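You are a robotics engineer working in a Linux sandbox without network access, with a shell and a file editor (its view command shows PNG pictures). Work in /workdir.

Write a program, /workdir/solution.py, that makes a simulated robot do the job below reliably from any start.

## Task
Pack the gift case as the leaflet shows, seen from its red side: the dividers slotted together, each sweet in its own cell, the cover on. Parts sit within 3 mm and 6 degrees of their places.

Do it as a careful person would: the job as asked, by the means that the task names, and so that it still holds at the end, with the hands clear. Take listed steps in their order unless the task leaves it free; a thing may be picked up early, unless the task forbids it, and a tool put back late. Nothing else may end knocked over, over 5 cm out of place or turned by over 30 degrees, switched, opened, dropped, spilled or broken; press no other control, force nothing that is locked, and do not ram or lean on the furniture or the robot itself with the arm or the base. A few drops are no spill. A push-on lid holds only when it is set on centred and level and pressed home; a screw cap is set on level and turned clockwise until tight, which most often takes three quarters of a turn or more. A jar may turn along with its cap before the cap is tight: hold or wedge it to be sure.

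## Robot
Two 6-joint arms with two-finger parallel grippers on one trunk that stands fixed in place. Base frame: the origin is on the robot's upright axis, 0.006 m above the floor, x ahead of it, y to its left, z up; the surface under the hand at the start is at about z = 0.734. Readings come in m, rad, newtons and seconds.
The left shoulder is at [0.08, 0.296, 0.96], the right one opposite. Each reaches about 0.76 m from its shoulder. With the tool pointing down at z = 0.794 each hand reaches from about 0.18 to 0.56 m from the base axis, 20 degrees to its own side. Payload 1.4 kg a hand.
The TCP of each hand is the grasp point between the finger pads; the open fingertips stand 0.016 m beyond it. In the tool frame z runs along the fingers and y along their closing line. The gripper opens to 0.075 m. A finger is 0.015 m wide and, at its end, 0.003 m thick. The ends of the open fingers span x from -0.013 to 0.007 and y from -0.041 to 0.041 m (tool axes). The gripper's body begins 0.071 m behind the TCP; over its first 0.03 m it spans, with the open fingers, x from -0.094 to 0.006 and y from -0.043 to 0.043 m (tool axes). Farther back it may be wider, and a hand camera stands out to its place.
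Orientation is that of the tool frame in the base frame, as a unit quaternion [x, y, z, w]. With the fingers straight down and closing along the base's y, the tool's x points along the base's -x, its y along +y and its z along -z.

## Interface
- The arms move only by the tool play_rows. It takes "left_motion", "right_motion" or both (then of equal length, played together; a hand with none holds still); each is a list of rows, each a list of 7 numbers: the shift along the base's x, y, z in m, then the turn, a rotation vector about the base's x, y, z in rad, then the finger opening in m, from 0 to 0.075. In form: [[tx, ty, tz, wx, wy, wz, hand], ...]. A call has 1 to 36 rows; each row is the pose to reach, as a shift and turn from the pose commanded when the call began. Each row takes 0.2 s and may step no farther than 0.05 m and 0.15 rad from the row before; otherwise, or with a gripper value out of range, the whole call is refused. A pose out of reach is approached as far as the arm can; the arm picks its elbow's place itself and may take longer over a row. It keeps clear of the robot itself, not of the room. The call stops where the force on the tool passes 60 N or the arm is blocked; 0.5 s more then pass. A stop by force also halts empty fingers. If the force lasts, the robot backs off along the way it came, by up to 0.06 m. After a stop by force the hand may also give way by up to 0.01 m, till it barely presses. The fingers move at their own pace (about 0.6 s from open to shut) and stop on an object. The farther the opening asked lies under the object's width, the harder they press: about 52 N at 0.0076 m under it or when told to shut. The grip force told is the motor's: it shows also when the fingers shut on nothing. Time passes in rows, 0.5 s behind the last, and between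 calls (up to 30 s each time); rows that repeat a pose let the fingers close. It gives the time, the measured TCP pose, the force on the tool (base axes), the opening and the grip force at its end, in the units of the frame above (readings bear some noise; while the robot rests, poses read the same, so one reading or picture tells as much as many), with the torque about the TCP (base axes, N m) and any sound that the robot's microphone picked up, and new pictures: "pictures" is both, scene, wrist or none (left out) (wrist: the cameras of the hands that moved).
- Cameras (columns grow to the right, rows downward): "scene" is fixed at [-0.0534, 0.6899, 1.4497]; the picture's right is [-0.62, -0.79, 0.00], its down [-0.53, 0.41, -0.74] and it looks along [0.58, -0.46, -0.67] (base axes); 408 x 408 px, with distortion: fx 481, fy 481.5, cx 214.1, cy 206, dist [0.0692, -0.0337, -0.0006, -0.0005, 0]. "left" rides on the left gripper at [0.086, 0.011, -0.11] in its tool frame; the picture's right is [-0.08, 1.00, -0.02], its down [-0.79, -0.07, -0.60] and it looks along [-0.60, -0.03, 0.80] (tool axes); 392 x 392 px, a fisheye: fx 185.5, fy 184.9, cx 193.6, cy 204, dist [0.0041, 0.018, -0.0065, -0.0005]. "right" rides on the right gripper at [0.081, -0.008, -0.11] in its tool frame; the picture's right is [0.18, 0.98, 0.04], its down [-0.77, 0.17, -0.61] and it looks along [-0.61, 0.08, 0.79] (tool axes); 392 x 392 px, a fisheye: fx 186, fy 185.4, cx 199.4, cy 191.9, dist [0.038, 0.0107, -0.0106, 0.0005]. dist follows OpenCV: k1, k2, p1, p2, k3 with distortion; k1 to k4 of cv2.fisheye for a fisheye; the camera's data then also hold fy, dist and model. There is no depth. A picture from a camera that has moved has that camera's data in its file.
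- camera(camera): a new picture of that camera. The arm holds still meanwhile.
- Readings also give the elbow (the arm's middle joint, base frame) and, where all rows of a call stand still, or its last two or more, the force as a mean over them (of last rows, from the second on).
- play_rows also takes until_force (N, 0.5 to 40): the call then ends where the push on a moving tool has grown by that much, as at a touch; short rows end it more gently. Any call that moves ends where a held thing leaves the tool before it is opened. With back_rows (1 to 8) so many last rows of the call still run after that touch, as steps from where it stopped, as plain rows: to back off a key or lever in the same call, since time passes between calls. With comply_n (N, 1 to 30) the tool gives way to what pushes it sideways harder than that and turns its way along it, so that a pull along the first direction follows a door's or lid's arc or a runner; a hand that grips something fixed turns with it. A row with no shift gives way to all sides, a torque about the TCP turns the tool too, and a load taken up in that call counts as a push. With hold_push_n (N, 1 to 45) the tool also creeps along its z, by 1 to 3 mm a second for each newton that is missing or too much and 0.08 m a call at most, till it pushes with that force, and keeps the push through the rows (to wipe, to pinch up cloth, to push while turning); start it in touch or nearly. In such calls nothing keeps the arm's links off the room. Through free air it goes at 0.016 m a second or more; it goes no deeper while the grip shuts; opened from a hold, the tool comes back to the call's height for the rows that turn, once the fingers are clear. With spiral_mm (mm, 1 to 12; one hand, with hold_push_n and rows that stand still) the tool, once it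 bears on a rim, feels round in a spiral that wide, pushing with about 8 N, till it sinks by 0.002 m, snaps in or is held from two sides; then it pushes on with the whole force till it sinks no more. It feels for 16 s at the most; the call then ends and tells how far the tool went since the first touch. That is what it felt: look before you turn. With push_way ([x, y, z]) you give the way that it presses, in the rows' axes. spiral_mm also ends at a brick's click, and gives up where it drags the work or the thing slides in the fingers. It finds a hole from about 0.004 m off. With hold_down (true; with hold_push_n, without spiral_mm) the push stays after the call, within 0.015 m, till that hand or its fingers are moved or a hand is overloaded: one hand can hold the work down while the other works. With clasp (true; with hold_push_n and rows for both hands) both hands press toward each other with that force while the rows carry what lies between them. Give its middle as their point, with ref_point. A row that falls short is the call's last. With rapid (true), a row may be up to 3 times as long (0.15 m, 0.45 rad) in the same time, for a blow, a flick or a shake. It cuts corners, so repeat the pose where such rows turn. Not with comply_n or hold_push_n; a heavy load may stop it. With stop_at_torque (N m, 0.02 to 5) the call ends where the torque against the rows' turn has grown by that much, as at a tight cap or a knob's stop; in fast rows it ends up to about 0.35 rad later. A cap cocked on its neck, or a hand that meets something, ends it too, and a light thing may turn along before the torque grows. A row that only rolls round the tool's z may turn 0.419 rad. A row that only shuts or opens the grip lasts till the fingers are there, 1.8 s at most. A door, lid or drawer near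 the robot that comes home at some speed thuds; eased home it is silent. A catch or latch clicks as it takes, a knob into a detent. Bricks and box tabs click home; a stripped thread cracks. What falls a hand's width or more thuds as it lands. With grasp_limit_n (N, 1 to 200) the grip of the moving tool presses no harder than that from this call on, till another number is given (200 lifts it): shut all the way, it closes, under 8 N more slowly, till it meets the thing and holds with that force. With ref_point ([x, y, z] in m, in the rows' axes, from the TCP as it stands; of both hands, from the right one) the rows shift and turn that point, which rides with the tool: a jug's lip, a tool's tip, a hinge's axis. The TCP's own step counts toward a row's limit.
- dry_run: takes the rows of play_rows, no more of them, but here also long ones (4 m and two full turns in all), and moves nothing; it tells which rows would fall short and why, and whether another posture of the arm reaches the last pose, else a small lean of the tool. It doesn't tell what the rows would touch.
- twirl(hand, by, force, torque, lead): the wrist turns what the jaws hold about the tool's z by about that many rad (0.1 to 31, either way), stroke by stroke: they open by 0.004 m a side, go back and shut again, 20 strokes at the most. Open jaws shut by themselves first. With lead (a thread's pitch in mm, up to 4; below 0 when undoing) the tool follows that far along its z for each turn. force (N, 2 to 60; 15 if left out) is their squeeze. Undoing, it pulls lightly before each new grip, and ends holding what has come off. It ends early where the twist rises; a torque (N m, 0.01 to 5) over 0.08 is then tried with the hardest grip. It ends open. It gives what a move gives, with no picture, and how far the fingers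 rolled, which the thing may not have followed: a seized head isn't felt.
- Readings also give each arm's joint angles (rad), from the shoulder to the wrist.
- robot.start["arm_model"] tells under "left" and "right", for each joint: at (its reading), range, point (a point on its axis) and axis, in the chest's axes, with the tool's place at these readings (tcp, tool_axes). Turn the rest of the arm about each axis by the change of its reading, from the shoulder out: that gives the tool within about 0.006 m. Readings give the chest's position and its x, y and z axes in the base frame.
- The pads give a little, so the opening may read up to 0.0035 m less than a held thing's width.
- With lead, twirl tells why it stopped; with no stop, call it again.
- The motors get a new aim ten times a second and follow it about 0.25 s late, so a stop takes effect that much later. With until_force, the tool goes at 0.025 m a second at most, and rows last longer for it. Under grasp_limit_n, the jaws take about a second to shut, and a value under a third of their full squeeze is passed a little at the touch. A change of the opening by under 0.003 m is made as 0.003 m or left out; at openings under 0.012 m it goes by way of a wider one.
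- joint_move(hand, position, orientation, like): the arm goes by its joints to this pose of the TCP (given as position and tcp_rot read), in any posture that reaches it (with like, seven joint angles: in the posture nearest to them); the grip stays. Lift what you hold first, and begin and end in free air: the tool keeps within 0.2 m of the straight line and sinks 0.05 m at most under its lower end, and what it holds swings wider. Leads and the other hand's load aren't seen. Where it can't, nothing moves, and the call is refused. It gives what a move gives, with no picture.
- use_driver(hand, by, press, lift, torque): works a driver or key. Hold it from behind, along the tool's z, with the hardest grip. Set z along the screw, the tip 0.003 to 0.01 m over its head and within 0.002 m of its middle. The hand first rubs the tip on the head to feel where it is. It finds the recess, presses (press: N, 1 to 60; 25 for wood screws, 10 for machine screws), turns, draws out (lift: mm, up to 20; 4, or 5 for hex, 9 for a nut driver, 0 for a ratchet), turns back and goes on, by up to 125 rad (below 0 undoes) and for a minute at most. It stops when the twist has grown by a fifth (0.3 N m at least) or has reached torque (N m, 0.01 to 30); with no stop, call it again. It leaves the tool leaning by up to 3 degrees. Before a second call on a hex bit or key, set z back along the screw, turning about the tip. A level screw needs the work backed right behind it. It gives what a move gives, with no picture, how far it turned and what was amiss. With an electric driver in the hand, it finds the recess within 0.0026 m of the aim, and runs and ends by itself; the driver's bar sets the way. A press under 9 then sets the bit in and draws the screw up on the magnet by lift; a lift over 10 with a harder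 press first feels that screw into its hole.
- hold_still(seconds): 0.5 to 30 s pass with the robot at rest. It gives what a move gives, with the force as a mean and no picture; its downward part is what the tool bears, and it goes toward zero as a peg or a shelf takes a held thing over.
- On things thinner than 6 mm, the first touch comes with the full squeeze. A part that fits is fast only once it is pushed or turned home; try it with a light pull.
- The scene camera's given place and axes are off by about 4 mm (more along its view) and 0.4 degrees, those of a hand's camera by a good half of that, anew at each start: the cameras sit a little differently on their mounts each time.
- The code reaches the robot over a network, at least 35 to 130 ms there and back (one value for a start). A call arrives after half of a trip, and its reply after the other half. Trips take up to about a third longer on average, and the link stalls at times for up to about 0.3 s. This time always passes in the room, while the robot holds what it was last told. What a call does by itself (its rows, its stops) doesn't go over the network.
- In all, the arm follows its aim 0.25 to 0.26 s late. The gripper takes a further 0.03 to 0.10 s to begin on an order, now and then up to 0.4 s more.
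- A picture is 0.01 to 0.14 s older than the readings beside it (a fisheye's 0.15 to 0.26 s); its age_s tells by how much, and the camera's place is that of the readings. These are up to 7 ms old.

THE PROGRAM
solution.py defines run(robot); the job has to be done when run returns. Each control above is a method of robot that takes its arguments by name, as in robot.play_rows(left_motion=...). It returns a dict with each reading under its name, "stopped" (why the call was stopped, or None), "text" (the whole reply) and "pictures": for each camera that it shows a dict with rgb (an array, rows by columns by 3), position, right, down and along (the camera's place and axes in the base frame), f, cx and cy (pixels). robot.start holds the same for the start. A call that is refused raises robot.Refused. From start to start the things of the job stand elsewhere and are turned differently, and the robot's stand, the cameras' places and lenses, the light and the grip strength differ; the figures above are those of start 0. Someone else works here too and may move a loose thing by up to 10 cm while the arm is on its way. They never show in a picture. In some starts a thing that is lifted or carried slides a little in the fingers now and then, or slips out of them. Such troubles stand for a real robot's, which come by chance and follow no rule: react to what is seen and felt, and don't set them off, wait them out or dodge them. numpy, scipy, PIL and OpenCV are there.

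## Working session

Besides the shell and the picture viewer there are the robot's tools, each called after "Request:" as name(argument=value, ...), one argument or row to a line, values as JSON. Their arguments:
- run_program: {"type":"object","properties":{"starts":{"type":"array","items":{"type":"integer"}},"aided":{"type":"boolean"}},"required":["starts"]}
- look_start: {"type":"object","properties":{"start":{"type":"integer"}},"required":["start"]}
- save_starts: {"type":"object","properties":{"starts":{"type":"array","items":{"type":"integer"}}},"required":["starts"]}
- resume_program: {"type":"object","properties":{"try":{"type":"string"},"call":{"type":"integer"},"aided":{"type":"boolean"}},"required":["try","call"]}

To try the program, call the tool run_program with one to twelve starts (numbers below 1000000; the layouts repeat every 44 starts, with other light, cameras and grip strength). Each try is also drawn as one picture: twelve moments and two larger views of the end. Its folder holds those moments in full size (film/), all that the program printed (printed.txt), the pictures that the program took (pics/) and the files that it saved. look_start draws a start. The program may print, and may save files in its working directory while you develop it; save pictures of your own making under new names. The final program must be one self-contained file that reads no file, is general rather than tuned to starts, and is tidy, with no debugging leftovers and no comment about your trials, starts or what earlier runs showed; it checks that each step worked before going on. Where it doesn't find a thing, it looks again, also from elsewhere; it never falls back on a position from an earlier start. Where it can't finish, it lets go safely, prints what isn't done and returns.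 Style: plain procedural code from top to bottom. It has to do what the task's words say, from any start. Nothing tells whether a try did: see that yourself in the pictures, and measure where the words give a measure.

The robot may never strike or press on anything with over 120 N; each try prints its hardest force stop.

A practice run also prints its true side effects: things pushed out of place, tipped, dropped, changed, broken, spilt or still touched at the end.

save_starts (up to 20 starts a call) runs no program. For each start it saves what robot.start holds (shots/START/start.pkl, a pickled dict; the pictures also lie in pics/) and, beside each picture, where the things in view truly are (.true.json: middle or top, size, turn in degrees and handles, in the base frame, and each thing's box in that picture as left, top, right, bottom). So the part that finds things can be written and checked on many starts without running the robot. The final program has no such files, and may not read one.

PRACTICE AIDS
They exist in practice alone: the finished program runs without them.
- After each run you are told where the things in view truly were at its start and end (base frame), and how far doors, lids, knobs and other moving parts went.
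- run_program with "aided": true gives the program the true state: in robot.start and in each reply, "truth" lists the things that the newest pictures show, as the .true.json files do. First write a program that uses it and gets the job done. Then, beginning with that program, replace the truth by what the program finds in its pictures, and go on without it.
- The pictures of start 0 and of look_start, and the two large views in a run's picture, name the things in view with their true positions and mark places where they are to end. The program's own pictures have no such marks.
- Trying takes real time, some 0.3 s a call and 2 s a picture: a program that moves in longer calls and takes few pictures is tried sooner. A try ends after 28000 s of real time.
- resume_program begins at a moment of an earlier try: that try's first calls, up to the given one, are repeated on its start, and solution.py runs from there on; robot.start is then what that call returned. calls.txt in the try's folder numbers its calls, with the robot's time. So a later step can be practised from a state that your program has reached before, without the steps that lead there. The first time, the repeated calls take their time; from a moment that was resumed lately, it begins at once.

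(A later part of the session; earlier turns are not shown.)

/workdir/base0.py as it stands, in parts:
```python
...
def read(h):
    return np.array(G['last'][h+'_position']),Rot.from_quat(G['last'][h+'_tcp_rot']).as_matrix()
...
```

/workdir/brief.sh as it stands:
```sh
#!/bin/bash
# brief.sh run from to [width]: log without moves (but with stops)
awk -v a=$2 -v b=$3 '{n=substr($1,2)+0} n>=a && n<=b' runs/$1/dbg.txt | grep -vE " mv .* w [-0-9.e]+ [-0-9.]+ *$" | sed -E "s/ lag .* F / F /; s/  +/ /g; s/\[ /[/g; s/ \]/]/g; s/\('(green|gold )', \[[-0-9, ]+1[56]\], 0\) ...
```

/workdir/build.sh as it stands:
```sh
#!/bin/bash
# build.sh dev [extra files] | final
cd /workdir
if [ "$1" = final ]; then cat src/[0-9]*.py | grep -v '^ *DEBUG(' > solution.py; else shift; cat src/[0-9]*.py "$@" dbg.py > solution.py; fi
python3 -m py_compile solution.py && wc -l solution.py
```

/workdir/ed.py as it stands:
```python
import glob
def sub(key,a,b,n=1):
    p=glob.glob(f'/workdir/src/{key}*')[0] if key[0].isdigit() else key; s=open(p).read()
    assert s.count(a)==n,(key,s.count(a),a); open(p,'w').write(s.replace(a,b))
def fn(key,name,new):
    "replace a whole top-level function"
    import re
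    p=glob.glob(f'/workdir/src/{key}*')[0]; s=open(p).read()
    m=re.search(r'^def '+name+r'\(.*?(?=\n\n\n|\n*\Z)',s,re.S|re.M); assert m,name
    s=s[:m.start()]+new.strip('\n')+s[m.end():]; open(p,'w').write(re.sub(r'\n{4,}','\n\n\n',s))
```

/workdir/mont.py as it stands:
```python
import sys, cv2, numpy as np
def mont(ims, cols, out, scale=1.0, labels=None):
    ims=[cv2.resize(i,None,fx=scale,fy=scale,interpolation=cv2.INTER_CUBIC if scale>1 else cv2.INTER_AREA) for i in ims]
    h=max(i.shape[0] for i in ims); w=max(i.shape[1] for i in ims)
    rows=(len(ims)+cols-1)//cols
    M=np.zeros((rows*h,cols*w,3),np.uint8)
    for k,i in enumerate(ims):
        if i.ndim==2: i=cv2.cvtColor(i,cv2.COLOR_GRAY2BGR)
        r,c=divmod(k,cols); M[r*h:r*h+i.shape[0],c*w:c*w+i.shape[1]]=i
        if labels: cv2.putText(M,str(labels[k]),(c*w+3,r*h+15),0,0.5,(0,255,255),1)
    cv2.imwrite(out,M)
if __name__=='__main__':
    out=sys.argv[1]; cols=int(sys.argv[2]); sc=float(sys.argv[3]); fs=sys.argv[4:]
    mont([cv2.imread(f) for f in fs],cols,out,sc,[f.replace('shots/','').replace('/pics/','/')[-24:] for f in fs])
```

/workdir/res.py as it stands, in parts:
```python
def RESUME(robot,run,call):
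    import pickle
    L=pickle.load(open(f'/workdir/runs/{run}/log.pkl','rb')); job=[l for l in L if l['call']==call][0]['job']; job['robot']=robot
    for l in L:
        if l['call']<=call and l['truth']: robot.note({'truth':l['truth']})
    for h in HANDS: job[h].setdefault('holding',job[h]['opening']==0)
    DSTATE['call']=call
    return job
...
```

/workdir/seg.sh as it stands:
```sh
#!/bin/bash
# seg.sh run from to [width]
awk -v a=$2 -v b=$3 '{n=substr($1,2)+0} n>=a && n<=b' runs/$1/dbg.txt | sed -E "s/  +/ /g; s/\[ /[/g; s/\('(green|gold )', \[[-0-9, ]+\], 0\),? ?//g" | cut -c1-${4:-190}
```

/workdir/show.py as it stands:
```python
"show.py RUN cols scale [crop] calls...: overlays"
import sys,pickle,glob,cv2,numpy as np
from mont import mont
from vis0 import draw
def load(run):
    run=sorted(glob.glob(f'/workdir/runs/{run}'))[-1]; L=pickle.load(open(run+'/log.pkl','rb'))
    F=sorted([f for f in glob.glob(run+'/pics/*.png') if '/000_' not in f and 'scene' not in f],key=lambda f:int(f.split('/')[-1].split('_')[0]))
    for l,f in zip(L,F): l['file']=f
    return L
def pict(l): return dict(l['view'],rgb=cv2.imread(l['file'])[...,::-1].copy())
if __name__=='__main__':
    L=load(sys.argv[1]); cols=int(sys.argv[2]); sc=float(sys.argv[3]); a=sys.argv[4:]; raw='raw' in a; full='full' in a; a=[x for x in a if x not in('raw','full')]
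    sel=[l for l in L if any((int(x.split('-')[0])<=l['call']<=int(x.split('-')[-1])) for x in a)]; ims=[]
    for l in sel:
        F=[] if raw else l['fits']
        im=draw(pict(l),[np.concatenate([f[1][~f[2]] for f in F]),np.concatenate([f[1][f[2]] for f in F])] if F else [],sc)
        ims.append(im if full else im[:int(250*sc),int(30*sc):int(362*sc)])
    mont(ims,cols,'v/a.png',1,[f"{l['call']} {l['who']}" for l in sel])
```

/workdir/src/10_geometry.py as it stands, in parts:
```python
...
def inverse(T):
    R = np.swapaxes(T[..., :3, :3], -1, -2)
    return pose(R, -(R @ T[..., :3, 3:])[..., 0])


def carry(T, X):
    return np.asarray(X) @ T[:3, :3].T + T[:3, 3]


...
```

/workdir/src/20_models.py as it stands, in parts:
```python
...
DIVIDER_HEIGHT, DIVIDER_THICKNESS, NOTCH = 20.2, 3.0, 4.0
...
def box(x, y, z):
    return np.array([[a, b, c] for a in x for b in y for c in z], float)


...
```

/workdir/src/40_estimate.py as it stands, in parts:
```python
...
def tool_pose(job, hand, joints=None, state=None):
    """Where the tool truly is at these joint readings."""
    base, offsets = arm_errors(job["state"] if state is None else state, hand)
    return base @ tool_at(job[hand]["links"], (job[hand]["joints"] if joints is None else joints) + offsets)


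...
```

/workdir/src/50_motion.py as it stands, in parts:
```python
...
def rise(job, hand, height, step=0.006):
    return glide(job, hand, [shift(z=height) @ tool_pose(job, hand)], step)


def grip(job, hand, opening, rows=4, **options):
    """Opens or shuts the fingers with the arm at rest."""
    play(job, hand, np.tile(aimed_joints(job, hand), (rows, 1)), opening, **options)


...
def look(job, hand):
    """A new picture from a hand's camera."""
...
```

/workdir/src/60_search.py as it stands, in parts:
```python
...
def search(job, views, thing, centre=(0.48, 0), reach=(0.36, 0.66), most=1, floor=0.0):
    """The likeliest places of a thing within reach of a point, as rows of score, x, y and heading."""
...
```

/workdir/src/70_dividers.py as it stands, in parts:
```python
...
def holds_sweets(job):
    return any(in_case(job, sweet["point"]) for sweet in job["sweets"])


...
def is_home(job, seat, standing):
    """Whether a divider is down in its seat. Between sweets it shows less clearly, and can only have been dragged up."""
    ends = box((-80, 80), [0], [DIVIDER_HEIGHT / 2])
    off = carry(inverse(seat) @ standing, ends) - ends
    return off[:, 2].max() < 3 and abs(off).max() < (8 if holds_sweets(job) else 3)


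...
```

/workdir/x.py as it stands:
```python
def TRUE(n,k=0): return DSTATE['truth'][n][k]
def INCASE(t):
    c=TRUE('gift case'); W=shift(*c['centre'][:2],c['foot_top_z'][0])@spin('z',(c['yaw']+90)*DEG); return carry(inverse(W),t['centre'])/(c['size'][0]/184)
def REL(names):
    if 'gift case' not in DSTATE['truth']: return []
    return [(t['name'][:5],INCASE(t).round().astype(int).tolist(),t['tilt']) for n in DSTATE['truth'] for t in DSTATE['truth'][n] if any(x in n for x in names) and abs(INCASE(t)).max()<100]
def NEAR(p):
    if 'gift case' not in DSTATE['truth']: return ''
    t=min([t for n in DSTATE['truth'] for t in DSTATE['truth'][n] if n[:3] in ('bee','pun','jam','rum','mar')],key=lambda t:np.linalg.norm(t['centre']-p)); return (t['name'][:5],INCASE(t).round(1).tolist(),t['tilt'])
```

```bash
cd /workdir && python3 - <<'EOF'
from ed import *
fn('70','is_home','''def is_home(job, seat, standing):
    """Whether a divider is down in its seat. Between sweets it shows less clearly."""
    ends = box((-80, 80), [0], [DIVIDER_HEIGHT / 2])
    return abs(carry(inverse(seat) @ standing, ends) - ends).max() < (8 if holds_sweets(job) else 3)
''')
EOF
./build.sh dev x.py; ls runs/036_start36 ; cat dbg.py | head -80
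```

```text
1800 solution.py
calls.txt
dbg.txt
film
film.png
log.pkl
mov.pkl
pics
printed.txt
solution.py
import pickle, copy, sys, time
np.set_printoptions(precision=2, suppress=True, linewidth=220)
DLOG = []; DMOV = []; DTXT = []; DSTATE = {"call": 0, "truth": {}, "t0": time.process_time()}
def SIX(T): return (to_six(T) * [1000, 1000, 1000, 57.3, 57.3, 57.3]).round(2)
def SAY(*a): DTXT.append(f'[{DSTATE["call"]}] ' + " ".join(f"{x:.4g}" if isinstance(x, float) else str(x) for x in a))
def DEBUG(job, *a):
    who = sys._getframe(1).f_code.co_name
    if who == "play":
        h, r, aim = a; f = sys._getframe(2); names = []
        while f and len(names) < 2: names.append(f.f_code.co_name); f = f.f_back
        DMOV.append((h, job[h]["joints"], joints_for(job[h]["links"], aim)[0], r[h + "_ft_force"], r[h + "_ft_torque"]))
        SAY("  mv", h[0], "<".join(names), (tool_pose(job, h)[:3, 3] * 1000).round(1), "lag", ((read_pose(r, h) - aim)[:3, 3] * 1000).round(1), ((job[h]["joints"] - joints_for(job[h]["links"], aim)[0]) * 1000).round().astype(int), "F", r[h + "_ft_force"], "w", r[h + "_grip_width"], r[h + "_gripper_force"], r["stopped"] or "", *[l for l in r["text"].split("\n") if not l.startswith(("left", "right", "chest", "clock", "truth"))])
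    elif who == "look":
        v = a[0]
        DLOG.append(dict(call=DSTATE["call"], who=sys._getframe(2).f_code.co_name, view={k: x for k, x in v.items() if k not in ("image", "looks", "free", "rgb")}, job=copy.deepcopy({k: x for k, x in job.items() if k not in ("robot", "views")}), truth=DSTATE.get("last"), fits=[]))
    elif len(a) == 4 and isinstance(a[1], dict) and "share" in a[1]:
        v, f, T0, thing = a
        SAY("  fit", thing, round(float(f["share"]), 2), len(f.get("near", [])), SIX(inverse(T0) @ f["pose"]))
        if "edges" in f and DLOG: DLOG[-1]["fits"].append((thing, project(v, carry(f["pose"], f["edges"]["points"])).astype(np.float32), f["near"] > 0.2, f["pose"], T0))
    else: SAY(*a)
class Spy:
    def __init__(s, r): s.r = r; s.start = r.start; s.Refused = r.Refused; s.note(r.start)
    def note(s, r):
        if r.get("truth"):
            DSTATE["last"] = r["truth"]
            for n in {t["name"] for t in r["truth"]}: DSTATE["truth"][n] = [t for t in r["truth"] if t["name"] == n]
    def __getattr__(s, n):
        def f(**k):
            DSTATE["call"] += 1; r = getattr(s.r, n)(**k); s.note(r); return r
        return f
_run = run
def run(robot):
    try: _run(Spy(robot))
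    finally:
        SAY("cpu", time.process_time() - DSTATE["t0"])
        open("dbg.txt", "w").write("\n".join(DTXT) + "\n"); pickle.dump(DLOG, open("log.pkl", "wb")); pickle.dump(DMOV, open("mov.pkl", "wb"))
```

Request:
run_program(
  starts=[0,34,2,40,42,37,5,18],
  aided=true,
)

```text
start 0: the program ran to its end; ended at 1081 s after 676 calls; force stops 0; side effects: none; picture: runs/042_start0/film.png
truly, at the start (base frame, m): green divider middle [0.441, -0.13, 0.749], turned -83.0 degrees; gold divider middle [0.499, -0.123, 0.749], turned -83.0 degrees; green divider middle [0.47, -0.126, 0.749], turned -83.0 degrees; gold divider middle [0.528, -0.119, 0.749], turned -83.0 degrees; beehive sweet middle [0.296, 0.398, 0.752], turned 42.0 degrees; punch cake middle [0.481, 0.285, 0.751], turned 52.0 degrees; jam biscuit middle [0.392, 0.391, 0.749], turned -2.0 degrees; rum ball middle [0.312, 0.263, 0.752], turned 33.0 degrees; marzipan dome middle [0.342, 0.325, 0.752], turned 34.0 degrees; punch cake middle [0.37, 0.273, 0.751], turned -133.0 degrees; jam biscuit middle [0.454, 0.346, 0.749], turned 59.0 degrees; rum ball middle [0.458, 0.414, 0.752], turned 134.0 degrees; beehive sweet middle [0.402, 0.335, 0.752], turned 142.0 degrees; clear cover middle [0.68, -0.239, 0.756], turned 86.0 degrees; sweets tray middle [0.389, 0.344, 0.738], turned -82.0 degrees; divider rack middle [0.484, -0.125, 0.74], turned -83.0 degrees
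truly, at the end (base frame, m): green divider middle [0.571, 0.092, 0.748], turned -84.0 degrees; gold divider middle [0.542, 0.115, 0.748], turned 7.0 degrees; green divider middle [0.518, 0.086, 0.748], turned -84.0 degrees; gold divider middle [0.548, 0.062, 0.748], turned -173.0 degrees; beehive sweet middle [0.498, 0.028, 0.753], turned -62.0 degrees; punch cake middle [0.599, 0.096, 0.752], turned 14.0 degrees; jam biscuit middle [0.487, 0.136, 0.75], turned -55.0 degrees; rum ball middle [0.492, 0.083, 0.753], turned 48.0 degrees; marzipan dome middle [0.546, 0.088, 0.752], turned -10.0 degrees; punch cake middle [0.551, 0.036, 0.752], turned -163.0 degrees; jam biscuit middle [0.605, 0.041, 0.75], turned 22.0 degrees; rum ball middle [0.539, 0.142, 0.753], turned 82.0 degrees; beehive sweet middle [0.59, 0.149, 0.753], turned 96.0 degrees; clear cover middle [0.545, 0.088, 0.775], turned 97.0 degrees; sweets tray middle [0.389, 0.344, 0.738], turned -82.0 degrees

start 34: the program ran to its end; ended at 1347 s after 732 calls; force stops 0; side effects: none; picture: runs/042_start34/film.png
truly, at the start (base frame, m): green divider middle [0.374, -0.379, 0.755], turned -76.0 degrees; gold divider middle [0.436, -0.364, 0.755], turned -76.0 degrees; green divider middle [0.405, -0.371, 0.755], turned -76.0 degrees; gold divider middle [0.466, -0.356, 0.755], turned -76.0 degrees; beehive sweet middle [0.578, 0.238, 0.758], turned -119.0 degrees; punch cake middle [0.588, 0.134, 0.757], turned 138.0 degrees; jam biscuit middle [0.509, 0.23, 0.755], turned 29.0 degrees; rum ball middle [0.639, 0.155, 0.758], turned -43.0 degrees; marzipan dome middle [0.663, 0.111, 0.757], turned 77.0 degrees; punch cake middle [0.487, 0.159, 0.757], turned 103.0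 degrees; jam biscuit middle [0.525, 0.084, 0.755], turned 50.0 degrees; rum ball middle [0.637, 0.269, 0.758], turned 26.0 degrees; beehive sweet middle [0.552, 0.187, 0.758], turned -85.0 degrees; clear cover middle [0.63, -0.348, 0.763], turned -90.0 degrees; divider rack middle [0.42, -0.367, 0.745], turned -76.0 degrees; gift case middle [0.549, -0.113, 0.753], turned -93.0 degrees
truly, at the end (base frame, m): green divider middle [0.577, -0.115, 0.754], turned 87.0 degrees; gold divider middle [0.548, -0.084, 0.754], turned -2.0 degrees; green divider middle [0.518, -0.113, 0.754], turned -92.0 degrees; gold divider middle [0.546, -0.143, 0.754], turned 178.0 degrees; beehive sweet middle [0.487, -0.17, 0.759], turned -155.0 degrees; punch cake middle [0.546, -0.172, 0.758], turned 94.0 degrees; jam biscuit middle [0.492, -0.053, 0.756], turned 2.0 degrees; rum ball middle [0.489, -0.111, 0.759], turned -65.0 degrees; marzipan dome middle [0.548, -0.114, 0.758], turned 69.0 degrees; punch cake middle [0.608, -0.116, 0.758], turned 50.0 degrees; jam biscuit middle [0.604, -0.174, 0.756], turned 5.0 degrees; rum ball middle [0.551, -0.055, 0.759], turned -3.0 degrees; beehive sweet middle [0.609, -0.057, 0.759], turned -77.0 degrees; clear cover middle [0.548, -0.114, 0.783], turned -92.0 degrees; divider rack middle [0.42, -0.367, 0.745], turned -76.0 degrees

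start 2: the program ran to its end; ended at 1418 s after 837 calls; force stops 0; side effects: none; picture: runs/042_start2/film.png
truly, at the start (base frame, m): green divider middle [0.507, -0.271, 0.763], turned -82.0 degrees; gold divider middle [0.565, -0.263, 0.763], turned -82.0 degrees; green divider middle [0.536, -0.267, 0.763], turned -82.0 degrees; gold divider middle [0.594, -0.259, 0.763], turned -82.0 degrees; beehive sweet middle [0.477, 0.352, 0.766], turned 151.0 degrees; punch cake middle [0.606, 0.236, 0.765], turned -104.0 degrees; jam biscuit middle [0.545, 0.218, 0.763], turned -140.0 degrees; rum ball middle [0.444, 0.274, 0.766], turned 42.0 degrees; marzipan dome middle [0.402, 0.301, 0.765], turned 70.0 degrees; punch cake middle [0.533, 0.353, 0.765], turned -147.0 degrees; jam biscuit middle [0.46, 0.19, 0.763], turned -79.0 degrees; rum ball middle [0.552, 0.309, 0.766], turned 77.0 degrees; beehive sweet middle [0.511, 0.254, 0.766], turned -147.0 degrees; clear cover middle [0.727, -0.235, 0.771], turned -90.0 degrees; sweets tray middle [0.505, 0.279, 0.751], turned -65.0 degrees; divider rack middle [0.551, -0.265, 0.753], turned -82.0 degrees
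truly, at the end (base frame, m): green divider middle [0.611, 0.018, 0.762], turned 93.0 degrees; gold divider middle [0.582, 0.044, 0.762], turned 2.0 degrees; green divider middle [0.556, 0.015, 0.762], turned 93.0 degrees; gold divider middle [0.585, -0.011, 0.762], turned 3.0 degrees; beehive sweet middle [0.532, -0.043, 0.767], turned 97.0 degrees; punch cake middle [0.587, -0.039, 0.766], turned -135.0 degrees; jam biscuit middle [0.525, 0.07, 0.764], turned -171.0 degrees; rum ball middle [0.581, 0.071, 0.767], turned 12.0 degrees; marzipan dome middle [0.583, 0.017, 0.766], turned 33.0 degrees; punch cake middle [0.639, 0.02, 0.766], turned -170.0 degrees; jam biscuit middle [0.64, -0.036, 0.764], turned -124.0 degrees; rum ball middle [0.531, 0.013, 0.767], turned 33.0 degrees; beehive sweet middle [0.636, 0.073, 0.767], turned -162.0 degrees; clear cover middle [0.584, 0.017, 0.789], turned -87.0 degrees; sweets tray middle [0.505, 0.279, 0.751], turned -65.0 degrees; divider rack middle [0.55, -0.266, 0.753], turned -82.0 degrees

start 40: the program ran to its end; ended at 1148 s after 647 calls; force stops 0; side effects: none; picture: runs/042_start40/film.png
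truly, at the start (base frame, m): green divider middle [0.418, -0.295, 0.749], turned -104.0 degrees; gold divider middle [0.478, -0.31, 0.749], turned -104.0 degrees; green divider middle [0.448, -0.303, 0.749], turned -104.0 degrees; gold divider middle [0.508, -0.318, 0.749], turned -104.0 degrees; beehive sweet middle [0.467, 0.238, 0.752], turned 68.0 degrees; punch cake middle [0.52, 0.114, 0.75], turned 47.0 degrees; jam biscuit middle [0.409, 0.258, 0.748], turned -131.0 degrees; rum ball middle [0.533, 0.183, 0.751], turned 74.0 degrees; marzipan dome middle [0.461, 0.112, 0.751], turned 140.0 degrees; punch cake middle [0.398, 0.202, 0.75], turned 107.0 degrees; jam biscuit middle [0.393, 0.134, 0.748], turned 115.0 degrees; rum ball middle [0.547, 0.273, 0.751], turned -164.0 degrees; beehive sweet middle [0.461, 0.165, 0.752], turned -118.0 degrees; clear cover middle [0.679, -0.362, 0.757], turned -91.0 degrees; gift case middle [0.552, -0.085, 0.746], turned -93.0 degrees; divider rack middle [0.463, -0.307, 0.739], turned -104.0 degrees
truly, at the end (base frame, m): green divider middle [0.582, -0.088, 0.748], turned 87.0 degrees; gold divider middle [0.555, -0.057, 0.748], turned 176.0 degrees; green divider middle [0.524, -0.085, 0.748], turned -93.0 degrees; gold divider middle [0.552, -0.115, 0.748], turned 177.0 degrees; beehive sweet middle [0.493, -0.142, 0.753], turned 30.0 degrees; punch cake middle [0.55, -0.144, 0.751], turned 2.0 degrees; jam biscuit middle [0.498, -0.023, 0.749], turned -161.0 degrees; rum ball middle [0.496, -0.084, 0.752], turned 52.0 degrees; marzipan dome middle [0.552, -0.086, 0.752], turned 126.0 degrees; punch cake middle [0.61, -0.089, 0.751], turned 47.0 degrees; jam biscuit middle [0.607, -0.146, 0.749], turned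 71.0 degrees; rum ball middle [0.557, -0.028, 0.752], turned -163.0 degrees; beehive sweet middle [0.613, -0.031, 0.753], turned -178.0 degrees; clear cover middle [0.553, -0.086, 0.776], turned -93.0 degrees; divider rack middle [0.462, -0.307, 0.739], turned -104.0 degrees; sweets tray middle [0.469, 0.186, 0.736], turned -87.0 degrees

start 42: the program ran to its end; ended at 1229 s after 677 calls; force stops 0; side effects: none; picture: runs/042_start42/film.png
truly, at the start (base frame, m): green divider middle [0.416, -0.302, 0.762], turned -98.0 degrees; gold divider middle [0.479, -0.311, 0.762], turned -98.0 degrees; green divider middle [0.447, -0.306, 0.762], turned -98.0 degrees; gold divider middle [0.511, -0.315, 0.762], turned -98.0 degrees; beehive sweet middle [0.53, 0.248, 0.765], turned 32.0 degrees; punch cake middle [0.599, 0.141, 0.764], turned 69.0 degrees; jam biscuit middle [0.452, 0.253, 0.761], turned -143.0 degrees; rum ball middle [0.544, 0.111, 0.765], turned -23.0 degrees; marzipan dome middle [0.583, 0.266, 0.764], turned -53.0 degrees; punch cake middle [0.467, 0.193, 0.764], turned 24.0 degrees; jam biscuit middle [0.541, 0.169, 0.761], turned 84.0 degrees; rum ball middle [0.599, 0.211, 0.765], turned 159.0 degrees; beehive sweet middle [0.471, 0.113, 0.765], turned -133.0 degrees; clear cover middle [0.653, -0.322, 0.77], turned -95.0 degrees; gift case middle [0.525, -0.08, 0.76], turned -90.0 degrees; divider rack middle [0.463, -0.309, 0.751], turned -98.0 degrees
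truly, at the end (base frame, m): green divider middle [0.555, -0.08, 0.761], turned 89.0 degrees; gold divider middle [0.525, -0.05, 0.761], turned 180.0 degrees; green divider middle [0.495, -0.08, 0.761], turned -91.0 degrees; gold divider middle [0.524, -0.11, 0.761], turned 180.0 degrees; beehive sweet middle [0.467, -0.14, 0.766], turned -5.0 degrees; punch cake middle [0.525, -0.14, 0.765], turned 31.0 degrees; jam biscuit middle [0.583, -0.141, 0.763], turned 179.0 degrees; rum ball middle [0.526, -0.021, 0.766], turned -45.0 degrees; marzipan dome middle [0.525, -0.079, 0.765], turned -90.0 degrees; punch cake middle [0.585, -0.081, 0.765], turned -27.0 degrees; jam biscuit middle [0.466, -0.021, 0.763], turned 54.0 degrees; rum ball middle [0.467, -0.08, 0.766], turned 128.0 degrees; beehive sweet middle [0.585, -0.022, 0.766], turned 175.0 degrees; clear cover middle [0.526, -0.081, 0.79], turned -90.0 degrees; divider rack middle [0.464, -0.309, 0.751], turned -98.0 degrees

start 37: the program ran to its end; ended at 1306 s after 794 calls; force stops 0; side effects: none; picture: runs/042_start37/film.png
truly, at the start (base frame, m): green divider middle [0.403, -0.26, 0.759], turned -91.0 degrees; gold divider middle [0.466, -0.261, 0.759], turned -91.0 degrees; green divider middle [0.435, -0.26, 0.759], turned -91.0 degrees; gold divider middle [0.498, -0.261, 0.759], turned -91.0 degrees; beehive sweet middle [0.535, 0.341, 0.762], turned 110.0 degrees; punch cake middle [0.576, 0.194, 0.76], turned 67.0 degrees; jam biscuit middle [0.602, 0.253, 0.758], turned -23.0 degrees; rum ball middle [0.444, 0.206, 0.762], turned -77.0 degrees; marzipan dome middle [0.438, 0.352, 0.761], turned 122.0 degrees; punch cake middle [0.448, 0.256, 0.76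], turned -38.0 degrees; jam biscuit middle [0.608, 0.335, 0.758], turned -56.0 degrees; rum ball middle [0.508, 0.207, 0.762], turned 31.0 degrees; beehive sweet middle [0.541, 0.26, 0.762], turned -14.0 degrees; clear cover middle [0.664, -0.311, 0.767], turned -114.0 degrees; divider rack middle [0.45, -0.261, 0.749], turned -91.0 degrees; gift case middle [0.566, -0.034, 0.756], turned -93.0 degrees
truly, at the end (base frame, m): green divider middle [0.594, -0.036, 0.758], turned 87.0 degrees; gold divider middle [0.566, -0.004, 0.758], turned 177.0 degrees; green divider middle [0.536, -0.032, 0.758], turned -93.0 degrees; gold divider middle [0.563, -0.064, 0.758], turned 176.0 degrees; beehive sweet middle [0.625, 0.023, 0.763], turned 102.0 degrees; punch cake middle [0.56, -0.093, 0.762], turned 37.0 degrees; jam biscuit middle [0.62, -0.097, 0.76], turned -114.0 degrees; rum ball middle [0.568, 0.023, 0.763], turned -62.0 degrees; marzipan dome middle [0.565, -0.036, 0.762], turned 114.0 degrees; punch cake middle [0.625, -0.037, 0.762], turned -106.0 degrees; jam biscuit middle [0.509, 0.027, 0.76], turned -102.0 degrees; rum ball middle [0.505, -0.03, 0.763], turned 2.0 degrees; beehive sweet middle [0.503, -0.09, 0.763], turned -42.0 degrees; clear cover middle [0.565, -0.034, 0.787], turned -93.0 degrees; divider rack middle [0.45, -0.261, 0.749], turned -91.0 degrees; sweets tray middle [0.524, 0.274, 0.746], turned -88.0 degrees

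start 5: the program ran to its end; ended at 373 s after 156 calls; force stops 0; side effects: none; picture: runs/042_start5/film.png
truly, at the start (base frame, m): green divider middle [0.351, -0.169, 0.754], turned -113.0 degrees; gold divider middle [0.41, -0.194, 0.754], turned -113.0 degrees; green divider middle [0.381, -0.182, 0.754], turned -113.0 degrees; gold divider middle [0.44, -0.207, 0.754], turned -113.0 degrees; beehive sweet middle [0.411, 0.386, 0.757], turned 44.0 degrees; punch cake middle [0.486, 0.425, 0.755], turned 127.0 degrees; jam biscuit middle [0.605, 0.299, 0.753], turned -156.0 degrees; rum ball middle [0.6, 0.366, 0.756], turned 120.0 degrees; marzipan dome middle [0.538, 0.275, 0.756], turned -136.0 degrees; punch cake middle [0.44, 0.338, 0.755], turned 105.0 degrees; jam biscuit middle [0.488, 0.265, 0.753], turned 69.0 degrees; rum ball middle [0.576, 0.422, 0.756], turned -93.0 degrees; beehive sweet middle [0.543, 0.35, 0.757], turned 80.0 degrees; clear cover middle [0.634, -0.242, 0.762], turned -88.0 degrees; divider rack middle [0.396, -0.188, 0.744], turned -113.0 degrees; gift case middle [0.535, 0.072, 0.752], turned -86.0 degrees
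truly, at the end (base frame, m): green divider middle [0.566, 0.073, 0.753], turned -86.0 degrees; gold divider middle [0.411, -0.194, 0.754], turned -113.0 degrees; green divider middle [0.487, 0.071, 0.767], turned -142.0 degrees; gold divider middle [0.44, -0.207, 0.754], turned -113.0 degrees; beehive sweet middle [0.411, 0.386, 0.757], turned 44.0 degrees; punch cake middle [0.486, 0.425, 0.755], turned 127.0 degrees; jam biscuit middle [0.605, 0.299, 0.753], turned -156.0 degrees; rum ball middle [0.6, 0.366, 0.756], turned 120.0 degrees; marzipan dome middle [0.538, 0.275, 0.756], turned -136.0 degrees; punch cake middle [0.44, 0.338, 0.755], turned 105.0 degrees; jam biscuit middle [0.488, 0.265, 0.753], turned 69.0 degrees; rum ball middle [0.576, 0.422, 0.756], turned -93.0 degrees; beehive sweet middle [0.543, 0.35, 0.757], turned 80.0 degrees; clear cover middle [0.634, -0.242, 0.762], turned -88.0 degrees; sweets tray middle [0.524, 0.349, 0.741], turned -69.0 degrees; divider rack middle [0.396, -0.188, 0.744], turned -113.0 degrees
Stopped: a divider could not be found, taken or slotted in. Not done: green divider, gold divider, gold divider, back row of sweets, middle row of sweets, front row of sweets, last check of the packing, cover.

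start 18: the program ran to its end; ended at 1482 s after 812 calls; force stops 0; side effects: none; picture: runs/042_start18/film.png
truly, at the start (base frame, m): green divider middle [0.43, -0.235, 0.745], turned -114.0 degrees; gold divider middle [0.481, -0.258, 0.745], turned -114.0 degrees; green divider middle [0.456, -0.246, 0.745], turned -114.0 degrees; gold divider middle [0.507, -0.269, 0.745], turned -114.0 degrees; beehive sweet middle [0.616, 0.28, 0.749], turned 79.0 degrees; punch cake middle [0.599, 0.144, 0.747], turned 120.0 degrees; jam biscuit middle [0.62, 0.234, 0.745], turned 127.0 degrees; rum ball middle [0.503, 0.319, 0.748], turned 11.0 degrees; marzipan dome middle [0.552, 0.187, 0.748], turned 53.0 degrees; punch cake middle [0.508, 0.228, 0.747], turned 63.0 degrees; jam biscuit middle [0.483, 0.155, 0.745], turned -121.0 degrees; rum ball middle [0.553, 0.291, 0.748], turned -125.0 degrees; beehive sweet middle [0.549, 0.246, 0.749], turned 157.0 degrees; clear cover middle [0.695, -0.411, 0.752], turned 76.0 degrees; divider rack middle [0.468, -0.252, 0.736], turned -114.0 degrees; sweets tray middle [0.558, 0.232, 0.735], turned -99.0 degrees
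truly, at the end (base frame, m): green divider middle [0.624, -0.024, 0.744], turned 85.0 degrees; gold divider middle [0.6, 0.004, 0.744], turned 175.0 degrees; green divider middle [0.572, -0.02, 0.744], turned 85.0 degrees; gold divider middle [0.595, -0.048, 0.744], turned 175.0 degrees; beehive sweet middle [0.653, 0.025, 0.749], turned 78.0 degrees; punch cake middle [0.593, -0.074, 0.748], turned 105.0 degrees; jam biscuit middle [0.55, 0.033, 0.746], turned 83.0 degrees; rum ball middle [0.602, 0.029, 0.749], turned -34.0 degrees; marzipan dome middle [0.596, -0.022, 0.748], turned 30.0 degrees; punch cake middle [0.649, -0.026, 0.748], turned 48.0 degrees; jam biscuit middle [0.643, -0.077, 0.746], turned -149.0 degrees; rum ball middle [0.545, -0.018, 0.749], turned -170.0 degrees; beehive sweet middle [0.541, -0.07, 0.749], turned 81.0 degrees; clear cover middle [0.598, -0.023, 0.77], turned 85.0 degrees; divider rack middle [0.467, -0.251, 0.736], turned -114.0 degrees
```

```bash
cd /workdir && cat > final.py <<'EOF'
import re,sys,glob,ast,numpy as np
for pat in sys.argv[1:]:
  for run in sorted(glob.glob(f'runs/{pat}*')):
    txt=open(run+'/dbg.txt').read()
    m=re.search(r'END (.*)',txt)
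    steps=[int(x) for x in re.findall(r'\[(\d+)\] (?:STEP|END)',txt)]
    if not m: print(run,'no END'); continue
    T=ast.literal_eval(m.group(1)); sw=[];dv=[];cv=None
    for n,p,t in T:
        p=np.array(p,float)
        if n[:3] in('bee','pun','jam','rum','mar'):
            o=(p[:2]+28.1)%56.2-28.1; sw.append(f'{np.hypot(*o):.1f}'+(f't{t}' if t>2 else ''))
        elif n[:2] in('gr','go'): dv.append(f'{n[:2]}z{p[2]:.0f}t{t}')
        elif n[:2]=='cl': cv=(p.tolist(),t)
    print(run[5:],np.diff(steps).tolist(),' '.join(sorted(sw)),' '.join(dv),cv)
EOF
python3 final.py 042; ./brief.sh 042_start5 55 156 | cut -c1-230 | head -90
```

```text
042_start0 [30, 34, 31, 28, 37, 125, 157, 172, 26, 36] 0.2 0.2 0.2 0.8 1.3 1.4 1.7 1.8 3.3 goz15t0 goz15t0 grz15t0 grz15t0 ([0.0, -1.0, 43.0], 0)
042_start18 [31, 36, 37, 31, 34, 256, 149, 144, 31, 63] 0.2 1.1 1.2 1.2 1.2 1.3 2.0 2.3 3.4 goz15t0 goz15t0 grz15t0 grz15t0 ([0.0, -1.0, 43.0], 0)
042_start2 [30, 69, 34, 32, 31, 145, 193, 172, 87, 44] 1.0 1.0 1.0 1.2 1.3 1.4 1.8 2.2 3.2 goz15t0 goz15t0 grz15t0 grz15t0 ([1.0, 1.0, 43.0], 0)
042_start34 [30, 33, 33, 30, 31, 176, 152, 184, 26, 37] 0.0 0.3 0.8 1.0 1.0 1.2 1.2 1.2 1.7 grz15t0 grz15t0 goz15t0 goz15t0 ([0.0, 0.0, 43.0], 0)
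042_start37 [31, 31, 33, 36, 32, 189, 208, 175, 29, 30] 0.2 0.8 0.8 1.0 1.1 2.0 2.1 2.7 3.0 grz15t0 grz15t0 goz15t0 goz15t0 ([0.0, 1.0, 43.0], 0)
042_start40 [31, 37, 34, 34, 29, 154, 163, 103, 27, 35] 0.2 0.3 0.8 0.8 1.0 1.0 1.3 2.0 2.2 grz16t0 grz16t0 goz16t0 goz16t0 ([0.0, 0.0, 43.0], 0)
042_start42 [31, 35, 33, 30, 35, 164, 176, 106, 27, 40] 0.2 0.2 0.8 0.8 1.0 1.2 1.3 1.4 2.8 goz15t1 goz15t5 grz15t0 grz15t0 ([0.0, -1.0, 42.0], 0)
042_start5 [30, 43, 83]  grz15t0 grz28t91 None
[55] now [-5.17 1.2 1.2 13.4 27.9]
[56] now [0. 0. 0. 13.6 27.6] [0. 1.8 0.6 0. 0.] -0.1035 [3.62 0.1 1.0 14.3 26.2]
[57] off [0.5 0. 0. 13.6 19.6] [0. 0. 1.8 0. 0.] -0.1035 [4.46 -3.2 -2.0 16.5 22.3]
[58] now [0.5 0. 0. 13.6 19.6] [0. 0. 1.8 0. 0.] 0.05611 [3.77 -0.1 0.4 16.4 21.8]
[59] off [0. 0. 0. 13.6 27.6] [0. 2.4 0.8 0. 0.] 0.05611 [4.42 1.3 2.4 19.4 31.2]
[60] now [0. 0. 0. 13.6 27.6] [0. 2.4 0.8 0. 0.] -0.0574 [3.41 -1.2 -0.1 11.4 23.7]
[61] now [0.5 0. 0. 13.6 19.6] [0. 0. 2.4 0. 0.] -0.0574 [4.78 -1.3 -1.1 16.0 21.5]
[62] now [0. 0. 0. 13.6 27.6] [0. 3. 1. 0. 0.] -0.0574 [3.68 -1.1 -0.6 14.0 25.3]
[63] off [0.5 0. 0. 13.6 19.6] [0 0 3 0 0] -0.0574 [3.82 -7.5 -6.9 8.0 14.7]
[64] off [0.5 0. 0. 13.6 19.6] [0 0 3 0 0] 0.3781 [3.32 1.7 2.7 12.6 17.9]
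[65] now [0.5 0. 0. 13.6 19.6] [0 0 3 0 0] 0.2422 [3.06 1.4 1.9 9.8 15.0]
[65] result True [('green', [29, -1, 28], 2)]
[66] now [0. 0. 0. 5.44 5.4] [0. 0. 0. 0. 0.] 0.2422 [-0.8 0. -0.2 -2.1 0.2]
[71] fit case 0.93 460 [-1.3 -0.3 1.4 -0.0 0.1 0.1]
[71] fit held 0.72 89 [-0.1 0.4 2.2 -0.5 -0.0 -0.2]
[71] inspect 0.7191 [-0.15 0.4 2.2 -0.5 -0.0 -0.2] []
[73] fit case 0.95 332 [-0.7 1.8 -0.2 0.1 -0.0 0.2]
[73] fit held 0.76 279 [0.6 -1.1 -3.0 -2.6 0.4 -0.0]
[73] inspect 0.7599 [0.51 -0.7 -0.8 -3.1 0.3 -0.2] []
[73] STEP green divider
[73] plan right 2.996 [-9.18 0. 25.5 0. 145.0 0.] [0. 0. 0. 0.]
[76] find rack 0.8085 0.3992 -0.1881 -0.384
[76] fit rack 1 50 [1. -0.72 -2.4 -0.1 0.1 -1.0]
[76] slots {1: 4, 2: 5, 3: 5}
[76] plan right 3.015 [-9.18 0. 25.5 0. 145.0 0.] [0. 0. 0. 0.]
[78] fit rack 0.9 318 [-0.85 -0.4 -0.0 -0.3 0.0 -0.0]
[80] fit rack 0.95 345 [-0.2 -0.0 -0.5 -0.1 -0.0 -0.0]
[84] fit rack 0.95 310 [-0.0 -0.1 -0.5 -0.0 -0.2 0.0]
[89] fit held 1 116 [0.69 0.2 -0.4 0.7 -0.1 -0.2]
[89] fit case 0.92 522 [0.1 -0.3 0.1 0.0 -0.2 0.0]
[89] try
[90] off [-5. 0. 0. 25.56 37.5] [0 0 0 0 0] 0 [-5.2 -2.7 -3.7 21.1 31.2]
[91] off [-5. 0. 0. 25.56 37.5] [0 0 0 0 0] 0.1922 [-6.0 2. 1.7 24.8 36.6]
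[92] now [-5. 0. 0. 25.56 37.5] [0 0 0 0 0] 0.07936 [-5.1 0.4 0.1 23.5 34.9]
[94] now [-4.64 -0.7 -0.8 13. 27.2]
[95] now [0. 0. 0. 13.56 27.5] [0. 1.8 0.6 0. 0.] 0.07936 [-0.9 0.5 0.2 14.1 28.4]
[96] now [0.5 0. 0. 13.56 19.5] [0. 0. 1.8 0. 0.] 0.07936 [3.5 -1.5 -1.9 8.2 11.5]
[96] result True [('green', [-30, -1, 26], 1)]
[97] off [0. 0. 0. 2.89 2.8] [0. 0. 0. 0. 0.] 0.07936 [1.6 -1.8 -2.3 -0.6 -1.2]
[98] now [0. 0. 0. 2.89 2.8] [0. 0. 0. 0. 0.] 0.2054 [0.9 0.0 0.0 -1.3 -1.3]
[103] fit case 0.91 443 [0.0 -1.2 0.0 0.0 -0.0 -0.]
[103] fit held 0.58 245 [0.7 16.0 5.2 -9.0 3.5 -1.9]
[103] inspect 0.5755 [0.78 16.0 5.2 -8.9 3.5 -1.9] [('green', [-35, -2, 71], 7)]
[105] fit case 0.96 535 [0.7 0.0 0.3 -0.0 0.0 -0.1]
[105] fit held 0 277 [-0.09 -0.1 0.5 0.2 -0.4 -0.1]
[105] inspect 0.00361 [0.72 15.9 5.8 -8.7 3.1 -2.1] [('green', [-32, 3, 68], 7)]
[107] find rack 0.6822 0.404 -0.183 -0.384
[107] fit rack 0.91 117 [-2.3 -5.9 -0.4 -0.2 0.1 -1.1]
[107] slots {1: 5, 2: 5, 3: 5}
[109] fit case 0.88 543 [0.6 -0.7 0.3 0.0 -0.2 0.0]
[109] fit held 0.57 241 [2.1 15.4 13.5 -6.4 3.7 -4.4]
[109] inspect 0.5726 [2.13 15.4 13.5 -6.4 3.7 -4.4] [('green', [-32, -18, 89], 7)]
[111] fit case 0.95 540 [0.5 0.5 0.3 0.0 -0.0 -0.0]
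[111] fit held 0.01 280 [-0.0 -0.6 2.0 0.4 -1.3 -0.4]
[111] inspect 0.01071 [2.13 14.9 15.6 -6.0 2.3 -4.8] [('green', [-44, 3, 84], 7)]
[113] find rack 0.8701 0.4006 -0.1869 -0.384
[113] fit rack 0.99 160 [-0.6 0.3 -0.3 -0.0 0.1 -1.0]
[113] slots {2: 5, 3: 5}
[115] fit case 0.9 443 [0.1 -0.47 0.4 0.0 -0.1 -0.0]
[115] fit held 0.57 242 [1.0 12.6 10.4 -3.9 -0.4 -5.6]
[115] inspect 0.5702 [1.08 12.6 10.4 -3.8 -0.4 -5.6] [('green', [-31, 7, 60], 7)]
[117] fit case 0.86 536 [0.8 0.4 0.3 0.0 -0.0 -0.1]
[117] fit held 0.02 282 [-0.0 0.4 -1.5 -0.2 0.1 0.0]
[117] inspect 0.02482 [1.1 13.03 8.8 -4.1 -0.2 -5.5] [('green', [-45, 3, 28], 91)]
[119] find rack 0.8373 0.4007 -0.1862 -0.384
[119] fit rack 1 45 [-0.78 -0.2 -0.2 -0.0 0.0 -1.0]
[119] slots {2: 5, 3: 5}
[121] fit case 0.82 474 [0.7 -0.9 0.2 -0.0 0.2 0.1]
[121] fit held 0.08 100 [-0.1 -5.1 -3.8 1.7 0.2 -0.4]
[121] inspect 0.08 [-0.1 -5.1 -3.8 1.7 0.2 -0.4] [('green', [-45, 3, 28], 91)]
[123] fit case 0.87 535 [0.3 0.4 0.2 -0.0 0.0 -0.1]
[123] fit held 0.02 281 [-0.0 -0.1 0.1 -0.6 -1.3 -0.4]
[123] inspect 0.01779 [-0.25 -5.2 -3.6 1.1 -1.0 -0.9] [('green', [-45, 3, 28], 91)]
[125] find rack 0.7832 0.4044 -0.1774 -0.384
[125] fit rack 0.93 114 [-0.7 -10.0 -0.6 -0.2 0.0 -1.1]
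[125] slots {1: 5, 2: 5, 3: 5}
[127] fit case 0.83 550 [0.7 -0.6 0.3 0. 0.1 0.1]
[127] fit held 0.08 100 [-0.0 -6.4 3.5 1.3 -0.2 -0.6]
[127] inspect 0.08 [-0.0 -6.4 3.5 1.3 -0.2 -0.6] [('green', [-45, 3, 28], 91)]
[129] fit case 0.86 541 [0.2 0.5 -0.0 0.0 -0.0 -0.1]
[129] fit held 0.04 281 [0.7 0.5 -1.3 0.4 -0.5 -0.5]
[129] inspect 0.03915 [0.69 -5.8 2.2 1.7 -0.8 -1.1] [('green', [-45, 3, 28], 91)]
[131] find rack 0.9564 0.4009 -0.1857 -0.384
[131] fit rack 1 161 [-0.59 -0.0 -0.1 -0.0 0.0 -1.0]
[131] slots {2: 5, 3: 5}
[133] fit case 0.81 437 [0.1 -0.9 0.3 -0.0 0.3 0.0]
[133] fit held 0.06 159 [-0.0 -4.6 3.2 1.4 -0.2 -1.0]
[133] inspect 0.0566 [-0.09 -4.6 3.2 1.4 -0.2 -1.0] [('green', [-45, 3, 28], 91)]
[135] fit case 0.84 544 [0.7 0.3 0.2 -0.1 -0.1 -0.0]
[135] fit held 0.03 281 [0.4 0.0 0.5 -0.0 1.1 0.1]
```

```bash
cd /workdir && ./seg.sh 042_start5 81 104 260 | grep -v " fit "; python3 show.py 042_start5 3 1.2 raw full 89 103 105 >/dev/null
```

```text
[81] mv r glide<take_divider [383.2 -190.1 767.3] lag [0.8 -0.1 1.4] [0 -4 -3 6 1 -4] F [0.2, -0.4, 0.3] w 0.0198 0 
[82] mv r steer<take_divider [382. -190.1 766.5] lag [0.2 -0.3 1.7] [-1 -7 1 4 1 -1] F [0.4, 0.1, 0.4] w 0.0198 0.1 
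[83] mv r grip<seize [382.3 -190. 766.3] lag [0.4 0.2 1.6] [0 -7 4 -3 0 -2] F [-0.2, -0.1, 0.6] w 0.0027 51.5 
[85] mv r glide<take_divider [379.7 -190.4 774.2] lag [-1.8 -0.8 -3.1] [-1 7 6 -9 1 4] F [-0.6, 0.1, -1.3] w 0.0027 51.5 
[86] mv r glide<take_divider [380.4 -190.1 821.9] lag [-1.1 -0.3 -3.2] [0 9 3 -5 0 -1] F [-0.3, -0.5, -0.6] w 0.0027 51.2 
[87] mv r travel<insert_divider [512.5 58.4 827.1] lag [1.5 -1.1 1.5] [-3 -1 -3 1 -2 1] F [-0.9, -0.5, -0.6] w 0.0027 51.1 
[88] mv r glide<insert_divider [510.7 59.4 803.7] lag [0.5 -1.4 1.8] [-3 -1 -5 8 0 2] F [0.0, -0.3, 0.7] w 0.0027 51.1 
[89] try
[90] mv r work_in<enter_grooves [506.8 63.6 792.2] lag [-1.6 -1.5 -5.1] [1 10 -4 7 4 -4] F [1.4, 1.2, 0.0] w 0.0027 51.5 
[90] off [-5. 0. 0. 25.56 37.56] [0 0 0 0 0] 0 [-5.21 -2.71 -3.7 21.18 31.22]
[91] mv r work_in<enter_grooves [511.4 64.5 796.6] lag [-1.5 1.2 -1.9] [3 6 -7 5 1 1] F [-1.8, -0.8, 0.2] w 0.0027 50.9 
[91] off [-5. 0. 0. 25.56 37.56] [0 0 0 0 0] 0.1922 [-6.08 2. 1.76 24.85 36.6 ]
[92] mv r work_in<enter_grooves [509.9 63.5 795.1] lag [-1.3 0.4 -2.8] [3 1 7 -5 4 -1] F [1.7, 1.2, 0.0] w 0.0027 50.4 
[92] now [-5. 0. 0. 25.56 37.56] [0 0 0 0 0] 0.07936 [-5.14 0.43 0.1 23.53 34.92]
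[93] mv r steer<enter_grooves [511.6 64.3 794.4] lag [0.5 1.5 3.2] [2 3 -19 16 2 -3] F [6.6, 3.3, -0.3] w 0.0027 51.4 
[94] mv r steer<enter_grooves [509.1 62.5 785.8] lag [-0.3 0.7 0.7] [3 4 -12 12 6 -3] F [0.1, 0.0, 0.2] w 0.0027 50.7 
[94] now [-4.64 -0.75 -0.81 13. 27.23]
[95] mv r work_in<enter_grooves [510.3 58.9 787. ] lag [-2.1 9.8 4.2] [10 -4 0 -18 -23 1] F [-2.0, 0.2, 0.7] w 0.0027 50.9 
[95] now [0. 0. 0. 13.56 27.56] [0. 1.8 0.6 0. 0. ] 0.07936 [-0.9 0.5 0.23 14.18 28.41]
[96] mv r work_in<enter_grooves [508.7 55.9 776.3] lag [-1.7 8.6 1.8] [10 4 -8 -10 -18 -6] F [1.5, 1.9, -0.2] w 0.0027 50.9 
[96] now [0.5 0. 0. 13.56 19.56] [0. 0. 1.8 0. 0. ] 0.07936 [3.53 -1.57 -1.97 8.22 11.55]
[96] result True [('green', [-30, -1, 26], 1)]
[97] mv r work_in<push_home [508.3 58.4 765.7] lag [2.1 3.9 6.8] [-1 -8 -5 -5 -17 -3] F [-2.1, -0.4, -0.3] w 0.0027 50.9 
[97] off [0. 0. 0. 2.89 2.89] [0. 0. 0. 0. 0.] 0.07936 [1.65 -1.86 -2.34 -0.64 -1.22]
[98] mv r work_in<push_home [510.1 59.1 765.3] lag [1.9 4.5 5.6] [0 -11 6 -18 -17 1] F [2.2, 1.1, 1.5] w 0.0027 50.8 
[98] now [0. 0. 0. 2.89 2.89] [0. 0. 0. 0. 0.] 0.2054 [0.91 0.04 0.05 -1.36 -1.3 ]
[99] mv r slacken<insert_divider [509.8 58.9 765.5] lag [0.5 1.4 3.4] [0 -4 -4 3 -5 0] F [-2.2, -1.2, 0.4] w 0.0027 50.8 
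[100] mv r grip<let_go [509.7 58.9 765.6] lag [0.5 1.3 3.5] [0 -4 -3 3 -5 0] F [-0.5, -0.1, 1.8] w 0.0125 0 
[101] mv r glide<rise [508.3 58.5 810.2] lag [-1.6 -0.3 -5.3] [1 11 -3 2 0 0] F [-0.2, 0.1, -0.1] w 0.0125 0 
[102] mv r travel<look_at [499.6 57.9 825.4] lag [-0.6 -1.1 -1.7] [-2 1 5 0 -5 -4] F [-1.1, 0.1, -0.9] w 0.0125 0 
[103] inspect 0.5755 [0.78 16.02 5.27 -8.99 3.55 -1.97] [('green', [-35, -2, 71], 7)]
[104] mv r travel<look_at [498. 76.5 822.6] lag [-0.4 -1.7 -4.5] [-3 12 -8 8 -5 -2] F [0.7, 1.5, -0.1] w 0.0125 0.1 
```

View /workdir/v/a.png

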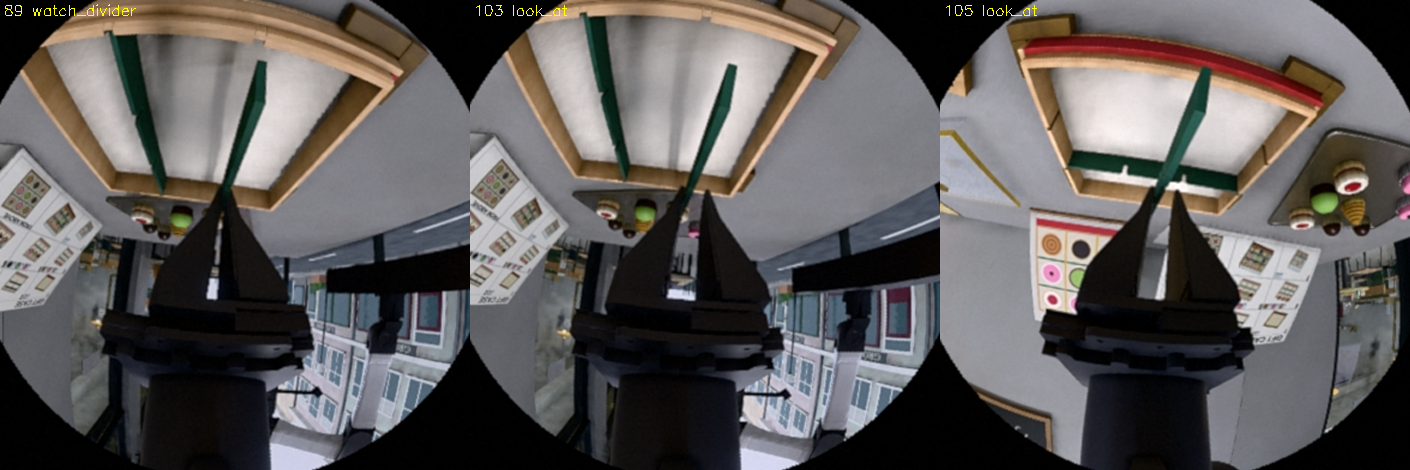

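```bash
cd /workdir && cat res.py; cat > x2.py <<'EOF'
def run(robot):
    job = RESUME(robot, '042_start5', 89)
    hand = 'right'
    job[hand]['holding'] = False
    look(job, hand); print(REL(['green']))
    for w in (0.013, 0.02, 0.03):
        grip(job, hand, w)
        look(job, hand); print(w, tool_pose(job, hand)[:3, 3] * 1000, REL(['green']))
    rise(job, hand, 0.05)
    look(job, hand); print(REL(['green']))
EOF
./build.sh dev x.py res.py x2.py
```

```text
def RESUME(robot,run,call):
    import pickle
    L=pickle.load(open(f'/workdir/runs/{run}/log.pkl','rb')); job=[l for l in L if l['call']==call][0]['job']; job['robot']=robot
    for l in L:
        if l['call']<=call and l['truth']: robot.note({'truth':l['truth']})
    for h in HANDS: job[h].setdefault('holding',job[h]['opening']==0)
    DSTATE['call']=call
    return job
def FINE(name):
    t=min(DSTATE['truth'][name],key=lambda t:abs(INCASE(t)).max()); c=TRUE('gift case')
    return INCASE(t).round(1),round(float(wrap(t['yaw']-c['yaw'],90)),1),t['tilt'],((np.array(t['foot_top_z'])-c['foot_top_z'][0])/(c['size'][0]/184)).round(1),(np.array(c['centre'])*1000).round(1)
1821 solution.py
```

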